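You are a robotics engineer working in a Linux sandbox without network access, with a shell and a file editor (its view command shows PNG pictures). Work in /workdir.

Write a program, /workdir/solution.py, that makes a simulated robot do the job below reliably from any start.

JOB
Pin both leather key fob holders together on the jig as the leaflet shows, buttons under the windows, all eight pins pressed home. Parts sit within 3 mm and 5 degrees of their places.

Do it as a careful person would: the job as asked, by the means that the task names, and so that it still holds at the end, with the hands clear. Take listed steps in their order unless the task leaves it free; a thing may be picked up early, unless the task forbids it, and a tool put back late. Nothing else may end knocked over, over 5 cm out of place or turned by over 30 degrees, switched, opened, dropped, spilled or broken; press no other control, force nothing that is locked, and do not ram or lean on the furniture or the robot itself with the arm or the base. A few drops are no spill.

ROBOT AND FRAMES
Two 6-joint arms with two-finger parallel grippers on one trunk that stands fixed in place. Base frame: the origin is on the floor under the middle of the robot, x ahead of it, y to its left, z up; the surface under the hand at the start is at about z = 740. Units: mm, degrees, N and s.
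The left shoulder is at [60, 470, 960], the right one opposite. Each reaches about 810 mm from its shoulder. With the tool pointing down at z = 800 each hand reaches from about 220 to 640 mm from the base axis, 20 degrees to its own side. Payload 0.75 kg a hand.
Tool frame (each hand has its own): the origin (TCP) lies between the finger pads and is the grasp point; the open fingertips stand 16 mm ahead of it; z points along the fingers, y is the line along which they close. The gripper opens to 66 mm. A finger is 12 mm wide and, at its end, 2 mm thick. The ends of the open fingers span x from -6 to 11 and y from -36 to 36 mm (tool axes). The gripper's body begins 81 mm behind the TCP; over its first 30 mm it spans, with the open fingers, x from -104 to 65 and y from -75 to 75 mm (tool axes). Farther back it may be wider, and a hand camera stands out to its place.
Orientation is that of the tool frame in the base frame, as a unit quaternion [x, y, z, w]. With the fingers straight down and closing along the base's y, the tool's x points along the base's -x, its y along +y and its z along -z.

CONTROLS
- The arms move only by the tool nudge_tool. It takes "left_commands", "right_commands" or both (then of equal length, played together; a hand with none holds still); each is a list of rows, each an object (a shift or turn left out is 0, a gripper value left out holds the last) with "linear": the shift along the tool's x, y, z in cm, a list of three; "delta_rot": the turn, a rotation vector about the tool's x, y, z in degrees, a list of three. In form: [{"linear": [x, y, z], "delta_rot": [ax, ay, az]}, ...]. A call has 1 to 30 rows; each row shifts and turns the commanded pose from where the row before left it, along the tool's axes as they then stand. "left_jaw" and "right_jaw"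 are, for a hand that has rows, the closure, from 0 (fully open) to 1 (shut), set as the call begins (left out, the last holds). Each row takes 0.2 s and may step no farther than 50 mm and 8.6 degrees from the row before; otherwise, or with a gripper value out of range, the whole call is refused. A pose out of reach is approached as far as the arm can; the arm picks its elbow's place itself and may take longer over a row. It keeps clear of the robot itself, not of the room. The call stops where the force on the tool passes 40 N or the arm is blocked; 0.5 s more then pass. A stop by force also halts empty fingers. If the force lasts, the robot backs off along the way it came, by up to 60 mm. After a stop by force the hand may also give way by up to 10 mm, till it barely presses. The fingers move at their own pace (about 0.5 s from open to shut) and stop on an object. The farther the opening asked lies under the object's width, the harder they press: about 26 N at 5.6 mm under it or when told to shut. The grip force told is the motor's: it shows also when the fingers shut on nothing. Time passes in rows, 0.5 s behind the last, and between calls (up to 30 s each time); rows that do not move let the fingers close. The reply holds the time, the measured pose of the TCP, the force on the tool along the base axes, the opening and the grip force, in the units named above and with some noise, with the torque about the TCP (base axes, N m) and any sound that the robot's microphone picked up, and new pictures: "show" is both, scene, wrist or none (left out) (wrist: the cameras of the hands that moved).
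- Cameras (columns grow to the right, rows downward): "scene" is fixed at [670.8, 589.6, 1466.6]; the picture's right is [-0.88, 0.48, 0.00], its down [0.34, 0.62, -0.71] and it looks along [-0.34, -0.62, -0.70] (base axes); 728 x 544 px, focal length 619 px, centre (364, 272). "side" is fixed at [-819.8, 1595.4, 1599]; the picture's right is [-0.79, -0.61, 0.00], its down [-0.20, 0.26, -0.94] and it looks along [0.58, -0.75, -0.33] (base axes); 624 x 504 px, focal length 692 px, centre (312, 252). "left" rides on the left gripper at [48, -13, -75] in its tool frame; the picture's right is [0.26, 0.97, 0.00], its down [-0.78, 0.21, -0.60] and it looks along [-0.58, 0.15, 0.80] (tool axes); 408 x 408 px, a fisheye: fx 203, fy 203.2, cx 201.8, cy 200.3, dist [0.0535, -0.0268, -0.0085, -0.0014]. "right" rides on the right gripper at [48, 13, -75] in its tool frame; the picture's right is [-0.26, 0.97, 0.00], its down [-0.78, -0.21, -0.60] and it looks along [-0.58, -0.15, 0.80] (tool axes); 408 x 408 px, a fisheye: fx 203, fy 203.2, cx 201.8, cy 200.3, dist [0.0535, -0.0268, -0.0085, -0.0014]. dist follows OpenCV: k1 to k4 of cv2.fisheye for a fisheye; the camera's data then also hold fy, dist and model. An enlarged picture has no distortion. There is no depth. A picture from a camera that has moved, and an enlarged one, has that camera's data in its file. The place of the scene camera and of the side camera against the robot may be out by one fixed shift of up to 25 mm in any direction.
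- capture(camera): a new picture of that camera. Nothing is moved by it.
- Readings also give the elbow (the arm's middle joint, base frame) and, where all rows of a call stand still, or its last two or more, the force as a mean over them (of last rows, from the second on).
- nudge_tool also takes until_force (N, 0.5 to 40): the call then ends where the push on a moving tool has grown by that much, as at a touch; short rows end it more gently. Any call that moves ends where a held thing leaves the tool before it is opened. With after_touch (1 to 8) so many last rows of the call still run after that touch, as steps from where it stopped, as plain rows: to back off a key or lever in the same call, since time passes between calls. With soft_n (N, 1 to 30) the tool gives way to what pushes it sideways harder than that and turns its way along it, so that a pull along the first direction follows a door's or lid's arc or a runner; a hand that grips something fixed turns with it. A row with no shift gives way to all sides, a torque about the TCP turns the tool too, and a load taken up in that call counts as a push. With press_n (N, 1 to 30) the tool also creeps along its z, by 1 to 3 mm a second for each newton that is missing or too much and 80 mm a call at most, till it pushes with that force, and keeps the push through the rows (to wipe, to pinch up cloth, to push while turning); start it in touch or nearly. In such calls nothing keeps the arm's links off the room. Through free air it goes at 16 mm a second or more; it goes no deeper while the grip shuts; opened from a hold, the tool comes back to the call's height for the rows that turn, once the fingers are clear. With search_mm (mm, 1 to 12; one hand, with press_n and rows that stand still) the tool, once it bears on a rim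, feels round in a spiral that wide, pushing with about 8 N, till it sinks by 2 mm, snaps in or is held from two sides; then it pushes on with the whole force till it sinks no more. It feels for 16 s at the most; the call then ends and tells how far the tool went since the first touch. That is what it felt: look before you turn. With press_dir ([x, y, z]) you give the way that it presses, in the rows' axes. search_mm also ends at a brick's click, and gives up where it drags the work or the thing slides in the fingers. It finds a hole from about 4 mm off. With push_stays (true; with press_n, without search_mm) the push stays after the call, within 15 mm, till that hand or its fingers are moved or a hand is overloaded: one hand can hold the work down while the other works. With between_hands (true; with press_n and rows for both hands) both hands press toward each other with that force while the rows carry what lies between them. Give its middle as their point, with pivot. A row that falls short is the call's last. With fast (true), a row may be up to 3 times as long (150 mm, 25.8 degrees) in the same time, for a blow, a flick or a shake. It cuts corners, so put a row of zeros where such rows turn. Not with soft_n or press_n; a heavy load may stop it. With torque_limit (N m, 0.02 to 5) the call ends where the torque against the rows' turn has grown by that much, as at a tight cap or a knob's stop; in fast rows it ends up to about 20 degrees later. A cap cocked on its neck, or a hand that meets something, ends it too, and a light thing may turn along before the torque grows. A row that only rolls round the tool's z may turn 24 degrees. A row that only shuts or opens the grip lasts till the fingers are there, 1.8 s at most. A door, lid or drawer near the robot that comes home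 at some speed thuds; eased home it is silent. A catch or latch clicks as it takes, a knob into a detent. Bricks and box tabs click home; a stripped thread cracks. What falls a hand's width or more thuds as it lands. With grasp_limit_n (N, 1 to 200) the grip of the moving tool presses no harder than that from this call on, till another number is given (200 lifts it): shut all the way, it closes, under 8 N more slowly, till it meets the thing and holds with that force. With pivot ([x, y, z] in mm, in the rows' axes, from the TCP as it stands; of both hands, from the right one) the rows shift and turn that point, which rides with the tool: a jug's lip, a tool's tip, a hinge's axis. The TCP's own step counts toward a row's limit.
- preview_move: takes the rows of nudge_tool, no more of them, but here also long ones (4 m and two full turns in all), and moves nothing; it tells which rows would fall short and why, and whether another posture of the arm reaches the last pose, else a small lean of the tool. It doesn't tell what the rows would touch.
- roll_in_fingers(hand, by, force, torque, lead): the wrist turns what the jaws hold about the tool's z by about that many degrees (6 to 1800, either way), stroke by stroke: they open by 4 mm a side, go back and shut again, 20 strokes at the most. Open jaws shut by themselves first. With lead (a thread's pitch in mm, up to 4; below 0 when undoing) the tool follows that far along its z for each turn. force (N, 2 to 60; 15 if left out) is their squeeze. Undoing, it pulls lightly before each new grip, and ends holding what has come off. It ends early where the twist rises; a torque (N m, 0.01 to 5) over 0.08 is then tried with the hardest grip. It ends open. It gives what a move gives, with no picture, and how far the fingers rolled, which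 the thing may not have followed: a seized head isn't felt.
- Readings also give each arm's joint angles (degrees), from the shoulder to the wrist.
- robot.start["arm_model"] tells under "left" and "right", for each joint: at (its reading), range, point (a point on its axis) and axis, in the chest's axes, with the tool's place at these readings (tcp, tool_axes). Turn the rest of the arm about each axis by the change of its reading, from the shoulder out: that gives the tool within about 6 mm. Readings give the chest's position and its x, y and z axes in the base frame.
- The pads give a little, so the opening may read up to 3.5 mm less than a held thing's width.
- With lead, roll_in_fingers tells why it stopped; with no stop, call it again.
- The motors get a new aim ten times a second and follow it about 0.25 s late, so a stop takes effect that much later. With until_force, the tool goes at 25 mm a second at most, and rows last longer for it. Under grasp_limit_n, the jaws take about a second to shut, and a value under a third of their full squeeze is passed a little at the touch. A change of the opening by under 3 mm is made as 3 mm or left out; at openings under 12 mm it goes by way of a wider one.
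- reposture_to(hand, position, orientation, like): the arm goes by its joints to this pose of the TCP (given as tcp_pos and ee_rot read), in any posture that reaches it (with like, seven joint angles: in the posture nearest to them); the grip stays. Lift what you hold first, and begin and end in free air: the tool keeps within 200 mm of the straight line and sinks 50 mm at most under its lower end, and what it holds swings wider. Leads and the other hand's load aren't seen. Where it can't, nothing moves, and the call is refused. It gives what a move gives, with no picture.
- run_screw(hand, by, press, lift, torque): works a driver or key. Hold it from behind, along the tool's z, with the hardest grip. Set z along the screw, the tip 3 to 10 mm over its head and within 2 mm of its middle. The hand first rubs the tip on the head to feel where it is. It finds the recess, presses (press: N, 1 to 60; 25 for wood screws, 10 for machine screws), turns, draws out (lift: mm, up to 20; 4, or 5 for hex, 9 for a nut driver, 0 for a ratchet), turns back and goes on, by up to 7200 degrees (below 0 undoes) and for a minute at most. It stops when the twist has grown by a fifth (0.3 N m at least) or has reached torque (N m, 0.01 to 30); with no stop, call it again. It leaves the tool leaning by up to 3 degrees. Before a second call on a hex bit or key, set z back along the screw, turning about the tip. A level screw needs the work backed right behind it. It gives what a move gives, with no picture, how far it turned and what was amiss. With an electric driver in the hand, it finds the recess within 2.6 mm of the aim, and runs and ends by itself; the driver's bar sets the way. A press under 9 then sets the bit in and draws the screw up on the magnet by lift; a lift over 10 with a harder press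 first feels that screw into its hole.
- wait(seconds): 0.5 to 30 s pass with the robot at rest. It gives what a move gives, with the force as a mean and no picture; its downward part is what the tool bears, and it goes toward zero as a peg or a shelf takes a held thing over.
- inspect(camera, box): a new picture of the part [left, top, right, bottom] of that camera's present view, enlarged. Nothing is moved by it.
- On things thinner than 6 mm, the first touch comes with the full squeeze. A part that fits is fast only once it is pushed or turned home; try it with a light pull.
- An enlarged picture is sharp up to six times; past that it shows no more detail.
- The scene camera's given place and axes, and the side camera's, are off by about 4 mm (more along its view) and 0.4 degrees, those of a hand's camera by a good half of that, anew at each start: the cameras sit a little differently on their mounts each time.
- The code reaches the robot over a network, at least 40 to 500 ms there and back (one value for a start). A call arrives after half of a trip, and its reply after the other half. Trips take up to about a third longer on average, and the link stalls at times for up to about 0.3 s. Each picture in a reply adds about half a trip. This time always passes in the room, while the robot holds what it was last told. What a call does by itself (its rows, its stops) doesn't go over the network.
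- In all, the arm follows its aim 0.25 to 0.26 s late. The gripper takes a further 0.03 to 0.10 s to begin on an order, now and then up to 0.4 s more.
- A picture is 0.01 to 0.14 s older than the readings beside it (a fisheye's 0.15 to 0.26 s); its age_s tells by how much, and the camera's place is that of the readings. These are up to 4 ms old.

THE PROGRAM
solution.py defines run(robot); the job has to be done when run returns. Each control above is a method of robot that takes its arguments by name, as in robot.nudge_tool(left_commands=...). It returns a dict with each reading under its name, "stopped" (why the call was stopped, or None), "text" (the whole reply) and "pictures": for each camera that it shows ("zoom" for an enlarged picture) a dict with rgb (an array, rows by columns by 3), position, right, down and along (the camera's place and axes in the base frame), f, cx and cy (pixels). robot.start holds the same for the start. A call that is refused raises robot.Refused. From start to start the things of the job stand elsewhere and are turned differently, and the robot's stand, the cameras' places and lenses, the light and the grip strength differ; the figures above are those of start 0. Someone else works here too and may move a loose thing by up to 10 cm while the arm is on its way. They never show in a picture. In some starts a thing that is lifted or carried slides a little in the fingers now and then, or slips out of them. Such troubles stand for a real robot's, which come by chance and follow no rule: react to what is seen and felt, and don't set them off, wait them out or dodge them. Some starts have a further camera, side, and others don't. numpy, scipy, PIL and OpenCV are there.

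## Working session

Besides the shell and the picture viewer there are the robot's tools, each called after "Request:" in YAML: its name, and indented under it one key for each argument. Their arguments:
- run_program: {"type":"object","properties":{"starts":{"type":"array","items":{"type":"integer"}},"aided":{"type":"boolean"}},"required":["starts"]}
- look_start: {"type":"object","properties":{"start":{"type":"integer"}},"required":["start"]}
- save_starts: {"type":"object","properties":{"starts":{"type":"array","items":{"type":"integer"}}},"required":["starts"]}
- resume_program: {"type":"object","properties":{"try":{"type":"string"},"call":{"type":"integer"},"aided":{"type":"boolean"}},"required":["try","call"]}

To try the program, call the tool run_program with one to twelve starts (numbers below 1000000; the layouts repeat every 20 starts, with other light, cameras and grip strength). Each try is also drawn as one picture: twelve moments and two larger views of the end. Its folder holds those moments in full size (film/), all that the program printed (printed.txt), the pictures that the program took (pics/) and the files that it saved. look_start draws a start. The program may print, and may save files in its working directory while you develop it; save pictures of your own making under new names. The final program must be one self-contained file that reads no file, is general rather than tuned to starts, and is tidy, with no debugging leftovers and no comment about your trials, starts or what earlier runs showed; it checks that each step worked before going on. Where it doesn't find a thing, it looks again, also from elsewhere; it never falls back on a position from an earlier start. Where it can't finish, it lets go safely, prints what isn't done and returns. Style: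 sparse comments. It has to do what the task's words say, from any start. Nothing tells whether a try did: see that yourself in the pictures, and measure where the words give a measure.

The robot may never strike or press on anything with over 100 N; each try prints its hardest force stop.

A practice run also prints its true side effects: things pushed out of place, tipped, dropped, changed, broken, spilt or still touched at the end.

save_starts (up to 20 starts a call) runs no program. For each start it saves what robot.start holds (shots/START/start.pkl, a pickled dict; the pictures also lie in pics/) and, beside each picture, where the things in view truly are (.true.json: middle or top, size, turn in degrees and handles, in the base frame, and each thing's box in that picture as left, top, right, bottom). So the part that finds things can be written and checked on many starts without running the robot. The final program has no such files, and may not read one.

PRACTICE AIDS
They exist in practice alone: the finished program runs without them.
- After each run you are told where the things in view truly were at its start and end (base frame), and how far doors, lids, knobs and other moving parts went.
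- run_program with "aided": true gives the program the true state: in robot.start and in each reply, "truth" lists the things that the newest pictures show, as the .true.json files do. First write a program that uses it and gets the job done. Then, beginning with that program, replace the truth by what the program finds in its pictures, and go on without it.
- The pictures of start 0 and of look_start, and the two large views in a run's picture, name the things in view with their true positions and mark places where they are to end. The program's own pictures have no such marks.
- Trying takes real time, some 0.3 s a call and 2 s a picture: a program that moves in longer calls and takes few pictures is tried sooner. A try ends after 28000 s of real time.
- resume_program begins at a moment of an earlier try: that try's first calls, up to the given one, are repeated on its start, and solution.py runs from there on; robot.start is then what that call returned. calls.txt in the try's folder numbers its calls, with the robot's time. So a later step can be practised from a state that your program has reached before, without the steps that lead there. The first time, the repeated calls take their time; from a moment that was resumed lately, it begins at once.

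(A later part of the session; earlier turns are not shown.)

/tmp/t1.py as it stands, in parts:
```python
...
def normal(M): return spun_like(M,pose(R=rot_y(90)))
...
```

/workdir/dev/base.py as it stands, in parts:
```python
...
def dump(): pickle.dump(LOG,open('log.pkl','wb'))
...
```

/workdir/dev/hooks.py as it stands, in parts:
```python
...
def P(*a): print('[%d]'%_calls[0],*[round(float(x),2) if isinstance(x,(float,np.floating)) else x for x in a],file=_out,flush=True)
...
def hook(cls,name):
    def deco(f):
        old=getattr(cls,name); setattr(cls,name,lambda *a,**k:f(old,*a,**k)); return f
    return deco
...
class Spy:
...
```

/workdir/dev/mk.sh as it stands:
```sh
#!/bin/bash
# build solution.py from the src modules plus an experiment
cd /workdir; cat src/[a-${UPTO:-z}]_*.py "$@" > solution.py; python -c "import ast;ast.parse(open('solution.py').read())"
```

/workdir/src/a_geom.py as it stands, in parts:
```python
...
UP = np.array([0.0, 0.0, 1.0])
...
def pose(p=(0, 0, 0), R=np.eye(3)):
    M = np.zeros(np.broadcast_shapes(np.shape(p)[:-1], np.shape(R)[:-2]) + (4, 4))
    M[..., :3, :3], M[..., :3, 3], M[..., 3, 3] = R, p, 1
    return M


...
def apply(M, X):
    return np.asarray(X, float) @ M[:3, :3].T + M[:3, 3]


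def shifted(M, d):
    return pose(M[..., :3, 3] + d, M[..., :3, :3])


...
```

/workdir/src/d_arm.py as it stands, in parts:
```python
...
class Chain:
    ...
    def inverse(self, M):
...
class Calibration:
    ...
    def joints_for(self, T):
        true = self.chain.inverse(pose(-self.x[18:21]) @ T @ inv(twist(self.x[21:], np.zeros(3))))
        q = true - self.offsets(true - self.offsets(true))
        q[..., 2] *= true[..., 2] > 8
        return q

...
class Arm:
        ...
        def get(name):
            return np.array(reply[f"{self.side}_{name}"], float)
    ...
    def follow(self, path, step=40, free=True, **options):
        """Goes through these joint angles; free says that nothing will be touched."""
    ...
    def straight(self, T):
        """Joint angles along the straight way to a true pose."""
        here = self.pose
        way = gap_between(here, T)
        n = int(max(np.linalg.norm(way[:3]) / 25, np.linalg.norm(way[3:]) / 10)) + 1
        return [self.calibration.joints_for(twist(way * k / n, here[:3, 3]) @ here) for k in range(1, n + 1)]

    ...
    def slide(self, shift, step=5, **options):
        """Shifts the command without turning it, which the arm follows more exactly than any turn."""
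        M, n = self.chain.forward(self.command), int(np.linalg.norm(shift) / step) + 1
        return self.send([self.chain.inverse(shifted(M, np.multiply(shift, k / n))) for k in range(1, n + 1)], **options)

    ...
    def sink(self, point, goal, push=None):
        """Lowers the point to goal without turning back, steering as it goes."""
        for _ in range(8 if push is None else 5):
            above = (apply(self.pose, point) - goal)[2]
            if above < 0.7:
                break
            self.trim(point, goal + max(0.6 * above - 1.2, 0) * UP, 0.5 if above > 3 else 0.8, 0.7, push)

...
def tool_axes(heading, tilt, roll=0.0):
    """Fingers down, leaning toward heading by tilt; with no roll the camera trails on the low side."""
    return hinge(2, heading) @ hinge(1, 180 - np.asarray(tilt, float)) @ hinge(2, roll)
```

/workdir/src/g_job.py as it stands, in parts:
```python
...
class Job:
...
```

```bash
cd /workdir && for d in runs/034_start*; do echo $d $(wc -l < $d/calls.txt) $(grep -c "capture\|inspect" $d/calls.txt) $(stat -c %w $d | cut -c9-19) $(stat -c %y $d | cut -c9-19) $(stat -c %w $d/film.png | cut -c9-19); done; stat -c %y solution.py; for s in 0 3 13; do echo == $s; grep -v "^\[[0-9]*\]  " runs/034_start$s/dbg.txt | grep -v "^\[[0-9]*\] PUT.*last\|confirm True\|fingers \[\|PICK.*\(shell\|welt\).*True" | cut -c1-150 | head -50; done
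```

```text
runs/034_start0 3357 549 29 22:13:06 30 00:27:22 30 00:27:22
runs/034_start1 1561 275 29 22:12:51 29 23:15:34 29 23:15:34
runs/034_start13 2905 378 29 22:12:51 30 00:05:23 30 00:05:23
runs/034_start3 3920 665 29 22:12:51 30 00:23:28 30 00:23:27
runs/034_start4 2223 344 29 22:12:51 29 23:37:19 29 23:37:19
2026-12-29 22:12:20.280313671 +0000
== 0
[170] RESULT tan plain shell [ 0.52  0.34 -0.11  0.82  0.31  0.04] 0.84/485 o028_result.jpg
[231] RESULT green plain shell [-0.48 -0.5  -0.85 -0.36  0.06 -0.52] 0.95/557 o034_result.jpg
[231] PICK right black remote at [ 86.9 -37.8 760.8] rot [ 0.6 -0.3 94.3] head 94 tilt 41 camz 0.6 yz -0.0 open 49.0 cost 9.11 last True
[408] RESULT black remote [-0.   -0.26 -0.39 -0.14 -0.09  0.29] 1.00/356 o041_result.jpg
[408] PICK right blue remote at [-106.8 -175.2  760.9] rot [  0.1   0.3 -68.9] head -69 tilt 25 camz 0.4 yz 0.0 open 49.0 cost 0.01 last True
[491] RESULT blue remote [ 0.64 -0.22 -0.29 -1.29 -0.46  0.32] 0.99/354 o048_result.jpg
[547] RESULT brown welt [ 0.65  0.42 -0.42  0.3  -0.2   0.12] 0.85/440 o053_result.jpg
[724] RESULT brown welt [ 0.29 -0.65 -0.12  0.06 -0.21 -0.09] 0.78/404 o063_result.jpg
[972] RESULT tan window shell [ 0.07  0.09 -0.06  0.2  -0.42  0.14] 0.89/448 o074_result.jpg
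[1136] RESULT green window shell [ 0.82  0.38  0.21 -0.03 -0.14  0.01] 0.90/443 o084_result.jpg
[1154] TROUBLE the fingers missed the green window shell
[1203] RESULT green window shell [-0.09 -0.3   0.22 -0.18 -0.4  -0.1 ] 0.95/464 o092_result.jpg
[1203] PICK right brass pin at [-115.4  -50.4  758.1] head -1 pitch 0.1 head -1 tilt 30 camz -0.5 yz -0.0 open 23.0 cost 1.31 last True
[1222] INSERT (1, 36.5, 21.5) [0. 0.] head 19 tilt 59 camz 0.9 yz -0.0
[1268] RESULT pin [-0.38  0.42  6.35] lean 0.79 0.92/80 o097_pin.jpg
[1268] PICK left brass pin at [108.8 196.7 758.1] head -88 pitch -0.0 head -88 tilt 38 camz -0.6 yz -0.0 open 23.0 cost 5.23 last True
[1301] INSERT (-1, 36.5, 21.5) [0. 0.] head -30 tilt 52 camz 0.8 yz 0.0
[1400] TROUBLE the brass pin can't be made out in the fingers
[1402] INSERT (-1, 36.5, 21.5) [-0.  0.] head -42 tilt 46 camz 0.7 yz 0.0
[1406] TROUBLE the brass pin can't be made out in the fingers
[1408] INSERT (-1, 36.5, 21.5) [ 0.05 -0.7 ] head -42 tilt 46 camz 0.7 yz 0.0
[1412] TROUBLE the brass pin can't be made out in the fingers
[1414] INSERT (1, 36.5, -21.5) [0. 0.] head -22 tilt 46 camz 0.7 yz 0.0
[1470] TROUBLE the brass pin can't be made out in the fingers
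[1472] PUT brass pin STOP [-45. 320. 758.] head -90 tilt 63 camz -0.9 yz -0.0
[1493] PICK left brass pin at [-46.1 319.1 758.1] head -90 pitch -0.3 head -90 tilt 30 camz -0.5 yz 0.0 open 23.0 cost 0.28 last True
[1513] INSERT (1, 36.5, -21.5) [-0.  0.] head -22 tilt 61 camz 0.9 yz 0.0
[1554] RESULT pin [-0.64 -0.11  5.75] lean 0.82 0.91/82 o115_pin.jpg
[1554] PICK right brass pin at [-183.3 -316.9  746.1] head 89 pitch -0.0 head 89 tilt 30 camz -0.5 yz -0.0 open 17.0 cost 6.53 last True
[1583] INSERT (-1, 36.5, -21.5) [0. 0.] head -1 tilt 61 camz 0.9 yz 0.0
[1717] TROUBLE the pin was held up 1 mm into its hole
[1719] INSERT (-1, 36.5, -21.5) [-0.  0.] head -1 tilt 61 camz 0.9 yz 0.0
[1736] TROUBLE the pin was held up 1 mm into its hole
[1738] INSERT (-1, 36.5, -21.5) [ 0.05 -0.7 ] head -1 tilt 61 camz 0.9 yz 0.0
[1796] TROUBLE the pin was held up 1 mm into its hole
[1798] INSERT (1, -36.5, 21.5) [0. 0.] head 29 tilt 61 camz 0.9 yz 0.0
[1833] RESULT pin [-0.81 -0.47  5.57] lean 1.37 0.93/77 o132_pin.jpg
[1833] PICK right brass pin at [-167.5   15.7  758.9] head 78 pitch 16.1 head 90 tilt 47 camz -0.7 yz 0.2 open 17.0 cost 7.71 last True
[1838] TROUBLE the brass pin is no longer where it was
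[1844] PICK right brass pin at [ 132.1 -328.9  746. ] head 78 pitch -0.1 head -102 tilt 15 camz -0.3 yz 0.0 open 17.0 cost 23.37 last False
[1862] PUT brass pin STOP [-135.  -40.  758.] head 148 tilt 14 camz -0.2 yz -0.0
[1879] PICK right brass pin at [-134.3  -41.2  758.1] head -31 pitch 2.3 head -31 tilt 32 camz -0.5 yz -0.0 open 23.0 cost 0.13 last True
[1896] INSERT (-1, -36.5, 21.5) [0. 0.] head 10 tilt 60 camz 0.9 yz -0.0
[1901] TROUBLE the brass pin can't be made out in the fingers
[1903] INSERT (-1, -36.5, 21.5) [-0.  0.] head 10 tilt 60 camz 0.9 yz -0.0
[1932] RESULT pin [-0.54 -0.27  4.48] lean 0.62 0.69/60 o145_pin.jpg
[1932] PICK left brass pin at [-178.8  296.2  748. ] head -44 pitch 20.2 head 79 tilt 21 camz -0.1 yz -0.3 open 17.0 cost 23.91 last False
[1939] TROUBLE the brass pin has shifted
[1941] PICK left brass pin at [-180.   295.1  749. ] head -51 pitch 18.8 head -51 tilt 4 camz -0.1 yz 0.0 open 17.0 cost 21.46 last False
[1961] PUT brass pin STOP [-135.   80.  758.] head -90 tilt 14 camz 0.2 yz 0.0
== 3
[247] RESULT tan plain shell [ 0.63 -0.08 -0.01  0.55  0.52  0.06] 0.83/475 o031_result.jpg
[376] RESULT green plain shell [ 0.13 -0.49 -0.57 -0.19 -0.05 -0.05] 0.90/532 o040_result.jpg
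[376] PICK left black remote at [-81.1 146.1 760.4] rot [  0.6  -0.6 -14.4] head -13 tilt 21 camz 0.4 yz -0.0 open 49.0 cost 1.25 last True
[428] RESULT black remote [ 0.3  -0.49 -0.49  0.22 -0.13 -0.02] 0.90/321 o045_result.jpg
[428] PICK right blue remote at [-125.5  -31.9  760.7] rot [   0.7   -0.3 -119.2] head -117 tilt 10 camz 0.2 yz -0.0 open 49.0 cost 0.9 last True
[554] RESULT blue remote [ 0.12 -0.15 -0.01  0.03 -0.55  1.28] 0.84/306 o053_result.jpg
[640] RESULT brown welt [-0.06  0.84 -0.23  0.25 -0.25  0.01] 0.81/399 o059_result.jpg
[723] RESULT brown welt [-0.45 -0.75 -0.16 -0.01 -0.28  0.05] 0.81/415 o065_result.jpg
[850] RESULT brown welt [ 0.3  -0.16 -0.27 -0.14 -0.14 -0.09] 0.84/435 o073_result.jpg
[987] RESULT tan window shell [ 0.07  0.53  0.24  0.2  -0.47  0.45] 0.94/458 o082_result.jpg
[1143] RESULT green window shell [-0.51 -0.74  0.33 -0.13 -0.2  -0.05] 0.90/446 o090_result.jpg
[1212] RESULT green window shell [-0.14 -0.78  0.19 -0.17 -0.44 -0.3 ] 0.91/452 o095_result.jpg
[1212] PICK left brass pin at [-54.7 318.  758.1] head -163 pitch 0.1 head -163 tilt 30 camz -0.5 yz -0.0 open 23.0 cost 0.13 last True
[1233] INSERT (1, 36.5, 21.5) [0. 0.] head -71 tilt 60 camz 0.9 yz 0.0
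[1263] RESULT pin [0.28 0.32 3.92] lean 0.9 0.62/55 o100_pin.jpg
[1263] PICK right brass pin at [ -96.9 -168.2  758.1] head -13 pitch -0.1 head -13 tilt 30 camz -0.5 yz -0.0 open 23.0 cost 0.13 last True
[1283] INSERT (-1, 36.5, 21.5) [0. 0.] head 10 tilt 59 camz 0.9 yz -0.0
[1317] TROUBLE the pin was held up -1 mm into its hole
[1319] INSERT (-1, 36.5, 21.5) [-0.  0.] head 9 tilt 59 camz 0.9 yz 0.0
[1362] TROUBLE the pin was held up -1 mm into its hole
[1364] INSERT (-1, 36.5, 21.5) [ 0.05 -0.7 ] head -1 tilt 58 camz 0.8 yz 0.0
[1431] RESULT pin [-0.74 -1.12  6.93] lean 1.77 0.89/78 o112_pin.jpg
[1431] PICK left brass pin at [-57.2 349.  758.1] head 95 pitch -0.3 head 94 tilt 30 camz -0.5 yz -0.0 open 23.0 cost 0.22 last True
[1449] INSERT (1, 36.5, -21.5) [0. 0.] head -19 tilt 60 camz 0.9 yz -0.0
[1486] TROUBLE the pin was held up -1 mm into its hole
[1488] INSERT (1, 36.5, -21.5) [-0.  0.] head -19 tilt 59 camz 0.9 yz -0.0
[1581] RESULT pin [-0.62 -0.61  6.49] lean 1.13 0.97/85 o121_pin.jpg
[1581] PICK right brass pin at [ -41.5 -357.7  758.1] head -119 pitch -0.1 head -119 tilt 30 camz -0.5 yz -0.0 open 23.0 cost 0.16 last True
[1606] INSERT (-1, 36.5, -21.5) [0. 0.] head -0 tilt 59 camz 0.9 yz 0.0
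[1648] RESULT pin [-0.53 -0.64  6.02] lean 0.98 0.92/82 o126_pin.jpg
[1648] PICK left brass pin at [-123.2  401.3  747.4] head -105 pitch 26.5 head -106 tilt 48 camz -0.7 yz -0.0 open 23.0 cost 13.46 last False
[1672] PUT brass pin STOP [-135.   40.  758.] head -90 tilt 22 camz -0.4 yz 0.0
[1690] PICK left brass pin at [-135.9   41.6  758.1] head -89 pitch -1.1 head -89 tilt 29 camz -0.5 yz -0.0 open 23.0 cost 0.13 last True
[1718] INSERT (1, -36.5, 21.5) [0. 0.] head -101 tilt 61 camz 0.9 yz 0.0
[1759] RESULT pin [ 0.15 -0.03  4.62] lean 0.36 0.77/68 o135_pin.jpg
[1759] PICK right brass pin at [ 147.4 -281.9  746. ] head -89 pitch -0.1 head 1 tilt 10 camz 0.0 yz 0.2 open 23.0 cost 17.77 last False
[1785] PUT brass pin STOP [-135.    0.  758.] head 31 tilt 1 camz -0.0 yz 0.0
[1800] PICK right brass pin at [-135.    -0.8  758.1] head -1 pitch -0.4 head -1 tilt 30 camz -0.5 yz -0.0 open 23.0 cost 0.13 last True
[1827] INSERT (-1, -36.5, 21.5) [0. 0.] head 10 tilt 59 camz 0.9 yz 0.0
[1872] RESULT pin [-0.53 -0.74  5.65] lean 0.83 0.97/85 o144_pin.jpg
[1872] DRAG ['brass pin at [ 125.1 -154.7  746.1] head -76 pitch -0.2', 'brass pin at [-174.5  230.9  746.1] head 151 pitch -0.1']
[1893] DRAGGED [('brass pin at [-189.2  239.2  746. ] head 150 pitch -0.2', array([-24.,  14.,   0.]))] head 176 tilt 9 camz 0.2 yz 0.0
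[1893] TROUBLE the brass pin is no longer where it was
[1899] DRAG ['brass pin at [ 125.1 -154.7  746.1] head -76 pitch -0.2', 'brass pin at [-174.7  230.9  746.1] head 150 pitch -0.0']
[1919] DRAGGED [('brass pin at [-189.3  239.1  745.9] head 149 pitch -0.3', array([-24.,  14.,   0.]))] head 176 tilt 9 camz 0.2 yz 0.0
[1919] TROUBLE the brass pin is no longer where it was
[1926] DRAG ['brass pin at [ 125.1 -154.7  746.1] head -76 pitch -0.2', 'brass pin at [-174.7  230.9  746. ] head 150 pitch -0.0']
[1946] DRAGGED [('brass pin at [-189.3  239.   745.9] head 149 pitch -0.4', array([-24.,  14.,   0.]))] head 177 tilt 9 camz 0.2 yz 0.0
[1946] TROUBLE the brass pin is no longer where it was
[1953] DRAG ['brass pin at [ 125.1 -154.7  746.1] head -76 pitch -0.2', 'brass pin at [-174.8  230.9  746. ] head 150 pitch -0.0']
== 13
[345] RESULT tan plain shell [ 1.12 -0.25  2.67 -3.53 -2.48 -0.12] 0.97/540 o034_result.jpg
[471] RESULT tan plain shell [-0.17  0.61 -0.56  0.32  0.04 -0.27] 0.93/525 o041_result.jpg
[523] RESULT green plain shell [ 0.38 -0.23 -0.16 -0.22  0.51  0.42] 0.94/532 o046_result.jpg
[523] PICK left black remote at [-106.6  174.7  760.6] rot [  0.5  -0.3 -31.4] head -29 tilt 20 camz -0.3 yz 0.0 open 49.0 cost 21.39 last False
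[541] PUT black remote STOP [-135.   39.  761.] head -87 tilt 21 camz -0.4 yz 0.0
[556] PICK left black remote at [-134.2   40.2  760.9] rot [  1.7   0.2 -89.4] head -88 tilt 39 camz 0.6 yz -0.0 open 49.0 cost 5.14 last True
[724] RESULT black remote [ 0.07  0.31 -0.76  0.12 -0.31  0.73] 0.88/313 o060_result.jpg
[724] PICK right blue remote at [-119.9  -63.8  760.7] rot [ 0.3 -0.5 61.5] head 62 tilt 46 camz 0.7 yz -0.0 open 49.0 cost 2.28 last True
[776] RESULT blue remote [-0.56 -0.74  0.02  0.04 -0.46  0.44] 0.92/328 o066_result.jpg
[1063] RESULT brown welt [ 0.42 -0.05 -0.02  0.35  0.05 -0.21] 0.83/453 o077_result.jpg
[1131] RESULT brown welt [-0.5   0.07 -0.46 -0.24  0.    0.03] 0.79/414 o083_result.jpg
[1325] TROUBLE the tan window shell can't be made out in the fingers
[1350] RESULT tan window shell [ 0.08  0.24 -0.56 -0.26 -0.12 -0.68] 0.86/203 o095_result.jpg
[1472] RESULT green window shell [-1.13 -0.56 -0.05 -0.12 -0.3  -0.82] 0.91/444 o103_result.jpg
[1625] RESULT green window shell [-0.53 -0.55 -0.09 -0.09 -0.15  0.02] 0.92/473 o112_result.jpg
[1625] PICK left brass pin at [-27.3 336.4 758.1] head -97 pitch 0.0 head -96 tilt 30 camz -0.5 yz -0.0 open 23.0 cost 1.09 last True
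[1649] INSERT (1, 36.5, 21.5) [0. 0.] head -60 tilt 60 camz 0.9 yz 0.0
[1778] TROUBLE the pin was held up -0 mm into its hole
[1780] INSERT (1, 36.5, 21.5) [-0.  0.] head -60 tilt 59 camz 0.9 yz 0.0
[1829] TROUBLE the pin was held up -1 mm into its hole
[1831] INSERT (1, 36.5, 21.5) [ 0.05 -0.7 ] head -20 tilt 59 camz 0.9 yz 0.0
[1869] TROUBLE the pin was held up -1 mm into its hole
[1871] PUT brass pin STOP [-135.   39.  758.] head -1 tilt 31 camz -0.5 yz -0.0
[1888] PICK right brass pin at [-134.9   39.7  758.1] head 1 pitch -0.4 head 1 tilt 30 camz -0.5 yz -0.0 open 23.0 cost 2.28 last True
[1909] INSERT (-1, 36.5, 21.5) [0. 0.] head 59 tilt 59 camz 0.9 yz 0.0
[1950] RESULT pin [ 0.53 -0.6   4.84] lean 1.02 0.81/70 o129_pin.jpg
[1950] PICK right brass pin at [-175.7   83.2  753. ] head 45 pitch 12.7 head 45 tilt 58 camz -0.8 yz -0.0 open 23.0 cost 5.31 last True
[1955] TROUBLE the brass pin is no longer where it was
[1962] PICK right brass pin at [-181.5   78.8  746.5] head 49 pitch 9.3 head 49 tilt 54 camz -0.8 yz -0.0 open 23.0 cost 5.87 last True
[1982] INSERT (1, 36.5, -21.5) [0. 0.] head 50 tilt 46 camz 0.7 yz 0.0
[2003] TROUBLE the pin was held up 2 mm into its hole
[2005] INSERT (1, 36.5, -21.5) [-0.  0.] head 50 tilt 46 camz 0.7 yz 0.0
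[2033] RESULT pin [ 0.15 -0.28  5.49] lean 0.47 0.74/63 o139_pin.jpg
[2033] PICK right brass pin at [-107.6 -160.1  758.1] head 159 pitch -0.0 head 159 tilt 30 camz -0.5 yz -0.0 open 23.0 cost 2.97 last True
[2053] INSERT (-1, 36.5, -21.5) [0. 0.] head 10 tilt 60 camz 0.9 yz -0.0
[2083] RESULT pin [-0.23 -0.49  5.18] lean 0.75 0.75/57 o144_pin.jpg
[2083] PICK right brass pin at [-156.6  -73.   758.1] head -164 pitch 0.0 head -163 tilt 0 camz 0.0 yz -0.0 open 23.0 cost 16.04 last False
[2104] PUT brass pin STOP [-104. -121.  758.] head 110 tilt 1 camz 0.0 yz -0.0
[2118] PICK right brass pin at [-106.2 -120.7  758.1] head 90 pitch 2.7 head 91 tilt 33 camz -0.5 yz -0.0 open 23.0 cost 1.09 last True
[2134] INSERT (1, -36.5, 21.5) [0. 0.] head 31 tilt 57 camz 0.8 yz -0.0
[2245] TROUBLE the pin was held up -1 mm into its hole
[2247] INSERT (1, -36.5, 21.5) [-0.  0.] head 31 tilt 56 camz 0.8 yz 0.0
[2314] TROUBLE the pin was held up -1 mm into its hole
[2316] INSERT (1, -36.5, 21.5) [ 0.05 -0.7 ] head 31 tilt 56 camz 0.8 yz 0.0
[2375] RESULT pin [-0.59 -0.62  5.89] lean 1.05 0.91/79 o163_pin.jpg
[2375] PICK right brass pin at [ -89.5 -253.8  758.3] head 74 pitch -0.1 head 165 tilt 10 camz 0.0 yz 0.2 open 17.0 cost 20.73 last False
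[2391] PUT brass pin STOP [-104. -121.  758.] head 149 tilt 1 camz 0.0 yz 0.0
[2411] PICK right brass pin at [-104.8 -120.1  758.1] head -29 pitch -1.1 head -29 tilt 29 camz -0.5 yz -0.0 open 23.0 cost 0.13 last True
[2426] INSERT (-1, -36.5, 21.5) [0. 0.] head 9 tilt 60 camz 0.9 yz 0.0
[2505] TROUBLE the pin was held up 6 mm into its hole
```

```bash
cd /workdir && awk '/^\[547\] RESULT/,/^\[724\] RESULT/' runs/034_start0/dbg.txt | cut -c1-130 | head -70
```

```text
[547] RESULT brown welt [ 0.65  0.42 -0.42  0.3  -0.2   0.12] 0.85/440 o053_result.jpg
[547] PICK right brown welt at [  35. -243.  759.] rot [0. 0. 0.] head 0 tilt 20 camz 0.3 yz 0.0 open 66.0 cost 2.23 last True
[553]     reg right [ 0.07  0.23 -1.03  0.01  0.06  0.05] 0.89/307 
[554]     refit [-0.11 -0.08 -0.12 -0.01 -0.18 -0.05] 0.82/442 o054_refit.jpg
[562]     sink () [-0.7   1.02 12.96] -> [0.88 1.92 1.42] 8 calls
[566]     sink () [ 0.12  1.01 13.09] -> [-0.22  0.29  0.51] 3 calls
[568]     reg right [-0.06  0.03 -0.41 -0.01  0.05  0.02] 0.91/293 
[569]     refit [ 0.12  0.07 -0.   -0.01 -0.05 -0.01] 0.82/434 o055_refit.jpg
[569]    steered [0.6  6.01] [0.26 0.14 0.18]
[571]     sink (0,) [-0.41  0.35  5.71] -> [-0.58  0.11 -0.4 ] 2 calls
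[571]     home_in [-0.58  0.11 -0.1 ] -> [-0.58  0.11 -0.1 ] 0 calls True
[572]     jaws 0 57.0 26.2
[573] PUT brown welt last head 0 tilt 20 camz 0.3 yz -0.0
[576]     reg right [ 0.5  -0.74  0.03 -0.02  0.03 -0.06] 0.87/454 
[577]     hold [-0.09 -0.09 -0.11 -0.03  0.13  0.03] 0.82/436 gap 57.0 o056_hold.jpg
[577]     sharp [ 0.2   0.03 -0.17  0.05  0.04  0.04] 0.81/376
[585]     sink () [-0.23 -1.57 13.  ] -> [ 1.01 -0.25  0.82] 8 calls
[594]     sink () [-1.53 -1.1  10.76] -> [0.74 1.04 1.59] 8 calls
[600]     sink () [ 0.02 -2.16  9.95] -> [-0.27  1.21  0.17] 5 calls
[609]     sink () [ 0.33 -0.45  9.75] -> [0.15 0.76 0.68] 8 calls
[615]     sink () [ 0.58 -1.74 10.73] -> [ 0.14 -0.17 -0.32] 5 calls
[617]     reg right [ 0.41 -0.59  0.04 -0.    0.03 -0.05] 0.83/456 
[618]     hold [ 0.01  0.01 -0.03 -0.1   0.02  0.01] 0.82/436 gap 57.0 o057_hold.jpg
[618]     sharp [ 0.1   0.06 -0.09  0.05  0.03 -0.  ] 0.85/405
[625]     sink () [-0.9  -0.74  8.71] -> [-0.08 -0.26 -0.48] 6 calls
[627]     reg right [ 0.14 -0.13  0.22  0.   -0.    0.02] 0.83/449 
[628]     hold [-0.   -0.   -0.02 -0.07  0.   -0.02] 0.82/433 gap 57.0 o058_hold.jpg
[628]     sharp [ 0.09  0.05 -0.13  0.03  0.01  0.01] 0.83/399
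[628]    steered [ 0.45 10.34] [-0.19  0.07 -0.18]
[632]     sink (0,) [ 0.03 -0.33  9.74] -> [-0.76 -0.3   0.16] 4 calls
[636]     sink () [-1.94 -1.34  9.33] -> [-0.29 -0.35  0.52] 3 calls
[643]     sink () [-0.77 -1.51 11.34] -> [ 0.34 -0.22  0.67] 6 calls
[645]     reg right [ 0.21 -0.61  0.21 -0.09  0.01 -0.01] 0.68/370 
[646]     hold [ 0.    0.02 -0.03  0.06 -0.03  0.04] 0.79/419 gap 57.0 o059_hold.jpg
[646]     sharp [ 0.06  0.06 -0.04  0.05  0.02  0.  ] 0.56/268
[653]     sink () [-0.37 -1.22  9.29] -> [-0.42 -0.46  0.66] 6 calls
[659]     sink () [-1.69 -0.13  8.87] -> [-0.28  0.78  0.09] 5 calls
[665]     sink () [-1.97 -2.87  8.93] -> [0.14 1.1  0.48] 5 calls
[674]     sink () [-2.35 -0.59  9.12] -> [-0.27  0.33  0.73] 8 calls
[676]     reg right [ 0.44 -0.35  0.02 -0.   -0.02 -0.05] 0.69/367 
[677]     hold [ 0.    0.   -0.    0.05 -0.01  0.03] 0.79/419 gap 57.0 o060_hold.jpg
[677]     sharp [ 0.06 -0.02 -0.15  0.03  0.03 -0.01] 0.56/273
[677]    steered [ 0.37 11.3 ] [0.05 0.32 0.12]
[681]     sink (0,) [ 0.11 -0.26 10.7 ] -> [-0.39 -1.49  0.5 ] 4 calls
[685]     sink () [-0.56 -0.27  9.26] -> [-0.65  0.05  0.01] 3 calls
[692]     sink () [-0.22 -0.96  9.32] -> [-0.08 -1.18  0.39] 6 calls
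[701]     sink () [-1.44 -0.08  7.63] -> [ 0.01 -0.25  0.23] 8 calls
[703]     reg right [ 0.31 -0.32  0.25 -0.05 -0.02  0.03] 0.70/387 
[704]     hold [-0.01 -0.    0.03 -0.01  0.02  0.03] 0.79/421 gap 57.0 o061_hold.jpg
[704]     sharp [ 0.08  0.03 -0.11  0.04  0.02 -0.01] 0.56/274
[704]    steered [ 0.7  11.32] [-0.15  0.19  0.14]
[708]     sink (0,) [ 0.4  -0.44 10.72] -> [-0.32 -1.42 -0.07] 4 calls
[712]     sink () [-1.2  -1.06 10.22] -> [-0.17  0.26  0.15] 3 calls
[714]     reg right [ 0.13 -0.08  0.14 -0.04 -0.02  0.07] 0.73/394 
[715]     hold [ 0.    0.01 -0.    0.03 -0.01  0.  ] 0.82/434 gap 57.0 o062_hold.jpg
[715]     sharp [ 0.01 -0.04 -0.14  0.01  0.03 -0.02] 0.60/284
[715]    steered [ 0.23 10.73] [0.03 0.05 0.13]
[719]     sink (0,) [-0.13 -0.06 10.13] -> [-0.09 -0.47  0.65] 4 calls
[720]     jaws 66.0 66.0 0.0
[723]     reg right [ 0.39 -0.41  0.08 -0.02  0.04  0.04] 0.85/499 
[724]     sharp [ 0.06  0.1   0.13  0.07  0.02 -0.04] 0.89/238
[724] RESULT brown welt [ 0.29 -0.65 -0.12  0.06 -0.21 -0.09] 0.78/404 o063_result.jpg
```

```bash
cd /workdir && awk -F'[][]' '$2>=1222 && $2<=1268' runs/034_start0/dbg.txt | cut -c1-120; awk '$1>=600 && $1<=632' runs/034_start0/joints.txt | sed 's/sag.*play/play/; s/  */ /g' | cut -c1-230
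```

```text
[1222] INSERT (1, 36.5, 21.5) [0. 0.] head 19 tilt 59 camz 0.9 yz -0.0
[1226]     reg right [-0.32  0.75 -0.12  0.1   0.09  0.14] 0.88/205 
[1227]     hold [-0.01  0.04 -0.42  0.4   0.08  0.27] 0.84/91 gap 10.5 o095_hold.jpg
[1227]     sharp [0.15 0.28 0.26 0.03 0.01 0.03] 0.95/115
[1230]     sink () [-0.83  1.92 10.82] -> [-1.39 -0.87 -1.04] 3 calls
[1235]     sink () [ 1.9  -0.52 13.61] -> [ 1.08 -1.57  0.44] 4 calls
[1242]     sink () [-0.1  -1.08 11.97] -> [-0.21 -0.63 -0.49] 6 calls
[1246]     sink () [-1.22 -0.02 12.26] -> [-0.85  0.34 -0.79] 3 calls
[1251]     sink () [-1.28  1.42 11.9 ] -> [-0.38  0.01  0.37] 4 calls
[1253]     reg right [-0.35  0.46 -0.21  0.03  0.07  0.12] 0.81/196 
[1254]     hold [ 0.11  0.01 -0.24  0.16  0.23 -0.07] 0.74/83 gap 10.5 o096_hold.jpg
[1254]     sharp [ 0.65  0.29  0.89  0.06 -0.05  0.05] 0.68/44
[1254]    steered [ 0.65 16.86] [0.27 0.06 0.49]
[1255]       push 0.0 [-0.34 -0.39 13.18] dF [0. 1. 0.]
[1256]       push 0.0 [-0.72 -0.36 10.51] dF [-4. -5.  3.]
[1257]       push 0.0 [-0.59 -0.15 10.2 ] dF [-4. -5.  4.]
[1258]       push 1.5 [0.54 0.43 9.61] dF [-4. -4.  5.]
[1259]       push 3.23 [0.79 0.25 9.08] dF [0. 2. 5.]
[1260]       push 5.21 [0.47 0.05 8.56] dF [3. 5. 5.]
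[1261]       push 7.49 [ 0.6  -0.39  2.9 ] dF [1. 2. 8.]
[1262]       push 7.49 [ 0.6  -0.1   2.19] dF [-1. -2. 11.]
[1263]       push 0 [ 0.15 -0.29  1.89] dF [-1. -3.  2.]
[1263]   PUSHED 2.19
[1264]     jaws 23.0 22.5 0.1
[1267]     reg right [-0.75  0.29 -0.24  0.01  0.09  0.01] 0.77/251 
[1268] RESULT pin [-0.38  0.42  6.35] lean 0.79 0.92/80 o097_pin.jpg
[1268] PICK left brass pin at [108.8 196.7 758.1] head -88 pitch -0.0 head -88 tilt 38 camz -0.6 yz -0.0 open 23.0 cost awk: fatal: cannot open file `runs/034_start0/joints.txt' for reading: No such file or directory
```

```bash
cd /workdir && cat > dev/e_desc.py <<'X'
LOG=[]
@hook(Arm,'send')
def _(old,self,way,*a,**k):
    c,q,x=self.command,self.q,self.friction.x.copy(); r=old(self,way,*a,**k)
    LOG.append(dict(side=self.side,c0=c,q0=q,c1=self.command,q1=self.q,way=np.array(way),x=x,still=k.get('still',a[0] if a else 0),tag=TAG[0],t=_t[0],raw=self.reply[self.side+'_joint angles'],read=self.read,force=self.force)); return r
TAG=[None]
def run(robot):
    job=JOB[0]=Job(Spy(robot)); b=job.bench; rng=np.random.default_rng(0); t0=time.time()
    try:
        b.arms[0].follow([b.arms[0].chain.inverse(pose([340,470,1040],tool_axes(0,10,-90)))])
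        arm=b.arms[1]
        for k,(at,head,tilt,pin) in enumerate((((461,-91,880),0,20,0),((497,42,890),19,59,1),((424,-70,890),10,60,1),((540,-91,880),0,35,0))):
            R=tool_axes(head,tilt,180); point=np.array([3.5,0,13])+R.T@[0,0,-34.5*pin]; T=pose(at-R@point,R)
            TAG[0]=(k,'go'); arm.follow([arm.calibration.joints_for(shifted(T,40*UP))])
            for n in range(8):
                G=shifted(T,np.r_[rng.normal(0,1,2),0]); TAG[0]=(k,'round')
                arm.follow(arm.straight(shifted(G,22*UP))+[arm.calibration.joints_for(shifted(G,13*UP))])
                if n<4:
                    TAG[0]=(k,'sink'); arm.sink(point,apply(G,point))
                else:
                    TAG[0]=(k,'plain')
                    for d in (4,4,2,2,1,1,3): arm.slide(-d*UP,5,still=1 if n%2 else 3)
        pickle.dump((LOG,arm.chain.__dict__),open('log.pkl','wb'))
    except Exception: P(traceback.format_exc())
X
dev/mk.sh dev/hooks.py dev/e_desc.py
```

```text
(no output)
```

Request:
run_program:
  starts: [0,13]
  aided: true

```text
start 0: the program ran to its end; ended at 263 s after 211 calls; force stops 0; side effects: none; picture: runs/035_start0/film.png
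truly, at the start (base frame, mm): plain shell middle [505.0, 120.0, 763.0], turned 0.0 degrees; car remote middle [557.0, -73.0, 761.0], turned 94.0 degrees; ring welt middle [489.0, 208.0, 761.0], turned 0.0 degrees; window shell middle [505.0, 296.0, 765.0], turned 0.0 degrees; plain shell middle [505.0, -190.0, 763.0], turned 0.0 degrees; car remote middle [363.0, -210.0, 761.0], turned -68.0 degrees; ring welt middle [489.0, -278.0, 761.0], turned 0.0 degrees; window shell middle [505.0, -366.0, 765.0], turned 0.0 degrees; stitching pin middle [293.0, -10.0, 746.0], turned 180.0 degrees; stitching pin middle [301.0, 251.0, 751.0], turned -159.0 degrees; stitching pin middle [580.0, 147.0, 758.0], turned 2.0 degrees; stitching pin middle [297.0, 12.0, 746.0], turned -163.0 degrees; stitching pin middle [541.0, 2.0, 758.0], turned 38.0 degrees; stitching pin middle [369.0, -86.0, 758.0], turned -91.0 degrees; stitching pin middle [605.0, -350.0, 746.0], turned 79.0 degrees; stitching pin middle [287.0, -338.0, 746.0], turned 180.0 degrees
truly, at the end (base frame, mm): plain shell middle [505.0, 120.0, 763.0], turned 0.0 degrees; car remote middle [557.0, -73.0, 761.0], turned 94.0 degrees; ring welt middle [489.0, 208.0, 761.0], turned 0.0 degrees; window shell middle [505.0, 296.0, 765.0], turned 0.0 degrees; plain shell middle [505.0, -190.0, 763.0], turned 0.0 degrees; car remote middle [363.0, -210.0, 761.0], turned -68.0 degrees; ring welt middle [489.0, -278.0, 761.0], turned 0.0 degrees; window shell middle [505.0, -366.0, 765.0], turned 0.0 degrees; stitching pin middle [293.0, -10.0, 746.0], turned 180.0 degrees; stitching pin middle [301.0, 251.0, 751.0], turned -159.0 degrees; stitching pin middle [580.0, 147.0, 758.0], turned 2.0 degrees; stitching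 pin middle [297.0, 12.0, 746.0], turned -163.0 degrees; stitching pin middle [541.0, 2.0, 758.0], turned 38.0 degrees; stitching pin middle [369.0, -86.0, 758.0], turned -91.0 degrees; stitching pin middle [605.0, -350.0, 746.0], turned 79.0 degrees; stitching pin middle [287.0, -338.0, 746.0], turned 180.0 degrees

start 13: the program ran to its end; ended at 274 s after 211 calls; force stops 0; side effects: none; picture: runs/035_start13/film.png
truly, at the start (base frame, mm): plain shell middle [605.0, 120.0, 763.0], turned 0.0 degrees; car remote middle [464.0, 141.0, 761.0], turned -32.0 degrees; ring welt middle [589.0, 208.0, 761.0], turned 0.0 degrees; window shell middle [605.0, 296.0, 765.0], turned 0.0 degrees; plain shell middle [605.0, -190.0, 763.0], turned 0.0 degrees; car remote middle [450.0, -98.0, 761.0], turned 61.0 degrees; ring welt middle [589.0, -278.0, 761.0], turned 0.0 degrees; window shell middle [605.0, -366.0, 765.0], turned 0.0 degrees; stitching pin middle [732.0, 246.0, 746.0], turned 95.0 degrees; stitching pin middle [399.0, 55.0, 751.0], turned 59.0 degrees; stitching pin middle [417.0, 250.0, 758.0], turned -64.0 degrees; stitching pin middle [542.0, 288.0, 758.0], turned -7.0 degrees; stitching pin middle [645.0, -97.0, 758.0], turned -83.0 degrees; stitching pin middle [485.0, -279.0, 758.0], turned -18.0 degrees; stitching pin middle [450.0, -191.0, 758.0], turned 70.0 degrees; stitching pin middle [400.0, -112.0, 758.0], turned -74.0 degrees
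truly, at the end (base frame, mm): plain shell middle [605.0, 120.0, 763.0], turned 0.0 degrees; car remote middle [464.0, 141.0, 761.0], turned -32.0 degrees; ring welt middle [589.0, 208.0, 761.0], turned 0.0 degrees; window shell middle [605.0, 296.0, 765.0], turned 0.0 degrees; plain shell middle [605.0, -190.0, 763.0], turned 0.0 degrees; car remote middle [450.0, -98.0, 761.0], turned 61.0 degrees; ring welt middle [589.0, -278.0, 761.0], turned 0.0 degrees; window shell middle [605.0, -366.0, 765.0], turned 0.0 degrees; stitching pin middle [732.0, 246.0, 746.0], turned 95.0 degrees; stitching pin middle [399.0, 55.0, 751.0], turned 59.0 degrees; stitching pin middle [417.0, 250.0, 758.0], turned -64.0 degrees; stitching pin middle [542.0, 288.0, 758.0], turned -7.0 degrees; stitching pin middle [645.0, -97.0, 758.0], turned -83.0 degrees; stitching pin middle [485.0, -279.0, 758.0], turned -18.0 degrees; stitching pin middle [450.0, -191.0, 758.0], turned 70.0 degrees; stitching pin middle [400.0, -112.0, 758.0], turned -74.0 degrees
```

```bash
cd /workdir; ls -d runs/035*; grep sink runs/035_start0/dbg.txt | cut -c1-100
```

```text
runs/035_start0
runs/035_start13
[6]     sink () [-0.44 -0.07 12.24] -> [ 0.98 -0.66 -0.45] 3 calls
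[10]     sink () [-0.32 -0.72 10.28] -> [-0.69  0.18  0.14] 3 calls
[16]     sink () [ 1.28  0.07 14.69] -> [0.06 0.43 0.06] 5 calls
[20]     sink () [-0.48  1.07 11.69] -> [-0.25  0.48 -0.32] 3 calls
[57]     sink () [-1.16  0.83 11.7 ] -> [-0.11 -0.02  0.67] 3 calls
[62]     sink () [ 0.88 -0.91 10.59] -> [-0.12 -0.23 -0.61] 4 calls
[68]     sink () [ 0.04 -0.77  7.09] -> [ 0.44 -1.34 -0.85] 5 calls
[74]     sink () [ 0.71 -2.08 11.38] -> [ 1.49 -1.02  0.61] 5 calls
[112]     sink () [-0.92 -0.05 18.76] -> [-0.03  1.06  0.06] 4 calls
[115]     sink () [-1.63 -2.78  9.41] -> [-0.36 -0.25 -0.06] 2 calls
[120]     sink () [ 0.41  1.73 14.66] -> [-0.99  0.53 -0.44] 4 calls
[124]     sink () [-0.89 -0.07 13.01] -> [-0.34  0.39 -0.09] 3 calls
[161]     sink () [ 0.72 -0.03 14.55] -> [-0.79  0.29  0.14] 3 calls
[166]     sink () [-1.51  1.74  9.77] -> [-0.97  0.57  0.4 ] 4 calls
[174]     sink () [-0.36 -0.9   9.57] -> [-0.11  0.11  0.13] 7 calls
[179]     sink () [-0.76 -0.17 10.39] -> [ 0.42  0.26 -0.1 ] 4 calls
```

```bash
cd /workdir; ls; wc -l src/*; ls dev; ls runs | tail -20
```

```text
dev
pics
runs
shots
solution.py
src
start0
  114 src/a_geom.py
  301 src/b_model.py
  281 src/c_vision.py
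  344 src/d_arm.py
  224 src/e_bench.py
  221 src/f_plan.py
  386 src/g_job.py
 1871 total
armsim.py
ba.py
base.py
cam.py
dbg.py
e_all.py
e_desc.py
e_flat.py
e_id.py
e_move.py
e_move2.py
e_move3.py
e_noise.py
e_pin.py
e_pin2.py
e_press.py
e_stiff.py
e_survey.py
fitfinger.py
fitpin.py
fitrem.py
hooks.py
kin.py
lib0.py
mk.sh
mont.py
ortho.txt
plot.py
res.sh
scat.py
scene0.py
state.py
x.sh
024_start1
024_start4
025_start1
026_start1
026_start3
026_start4
027_start1
028_start1
029_start1
030_start1
031_start1
032_start1
033_start1
034_start0
034_start1
034_start13
034_start3
034_start4
035_start0
035_start13
```

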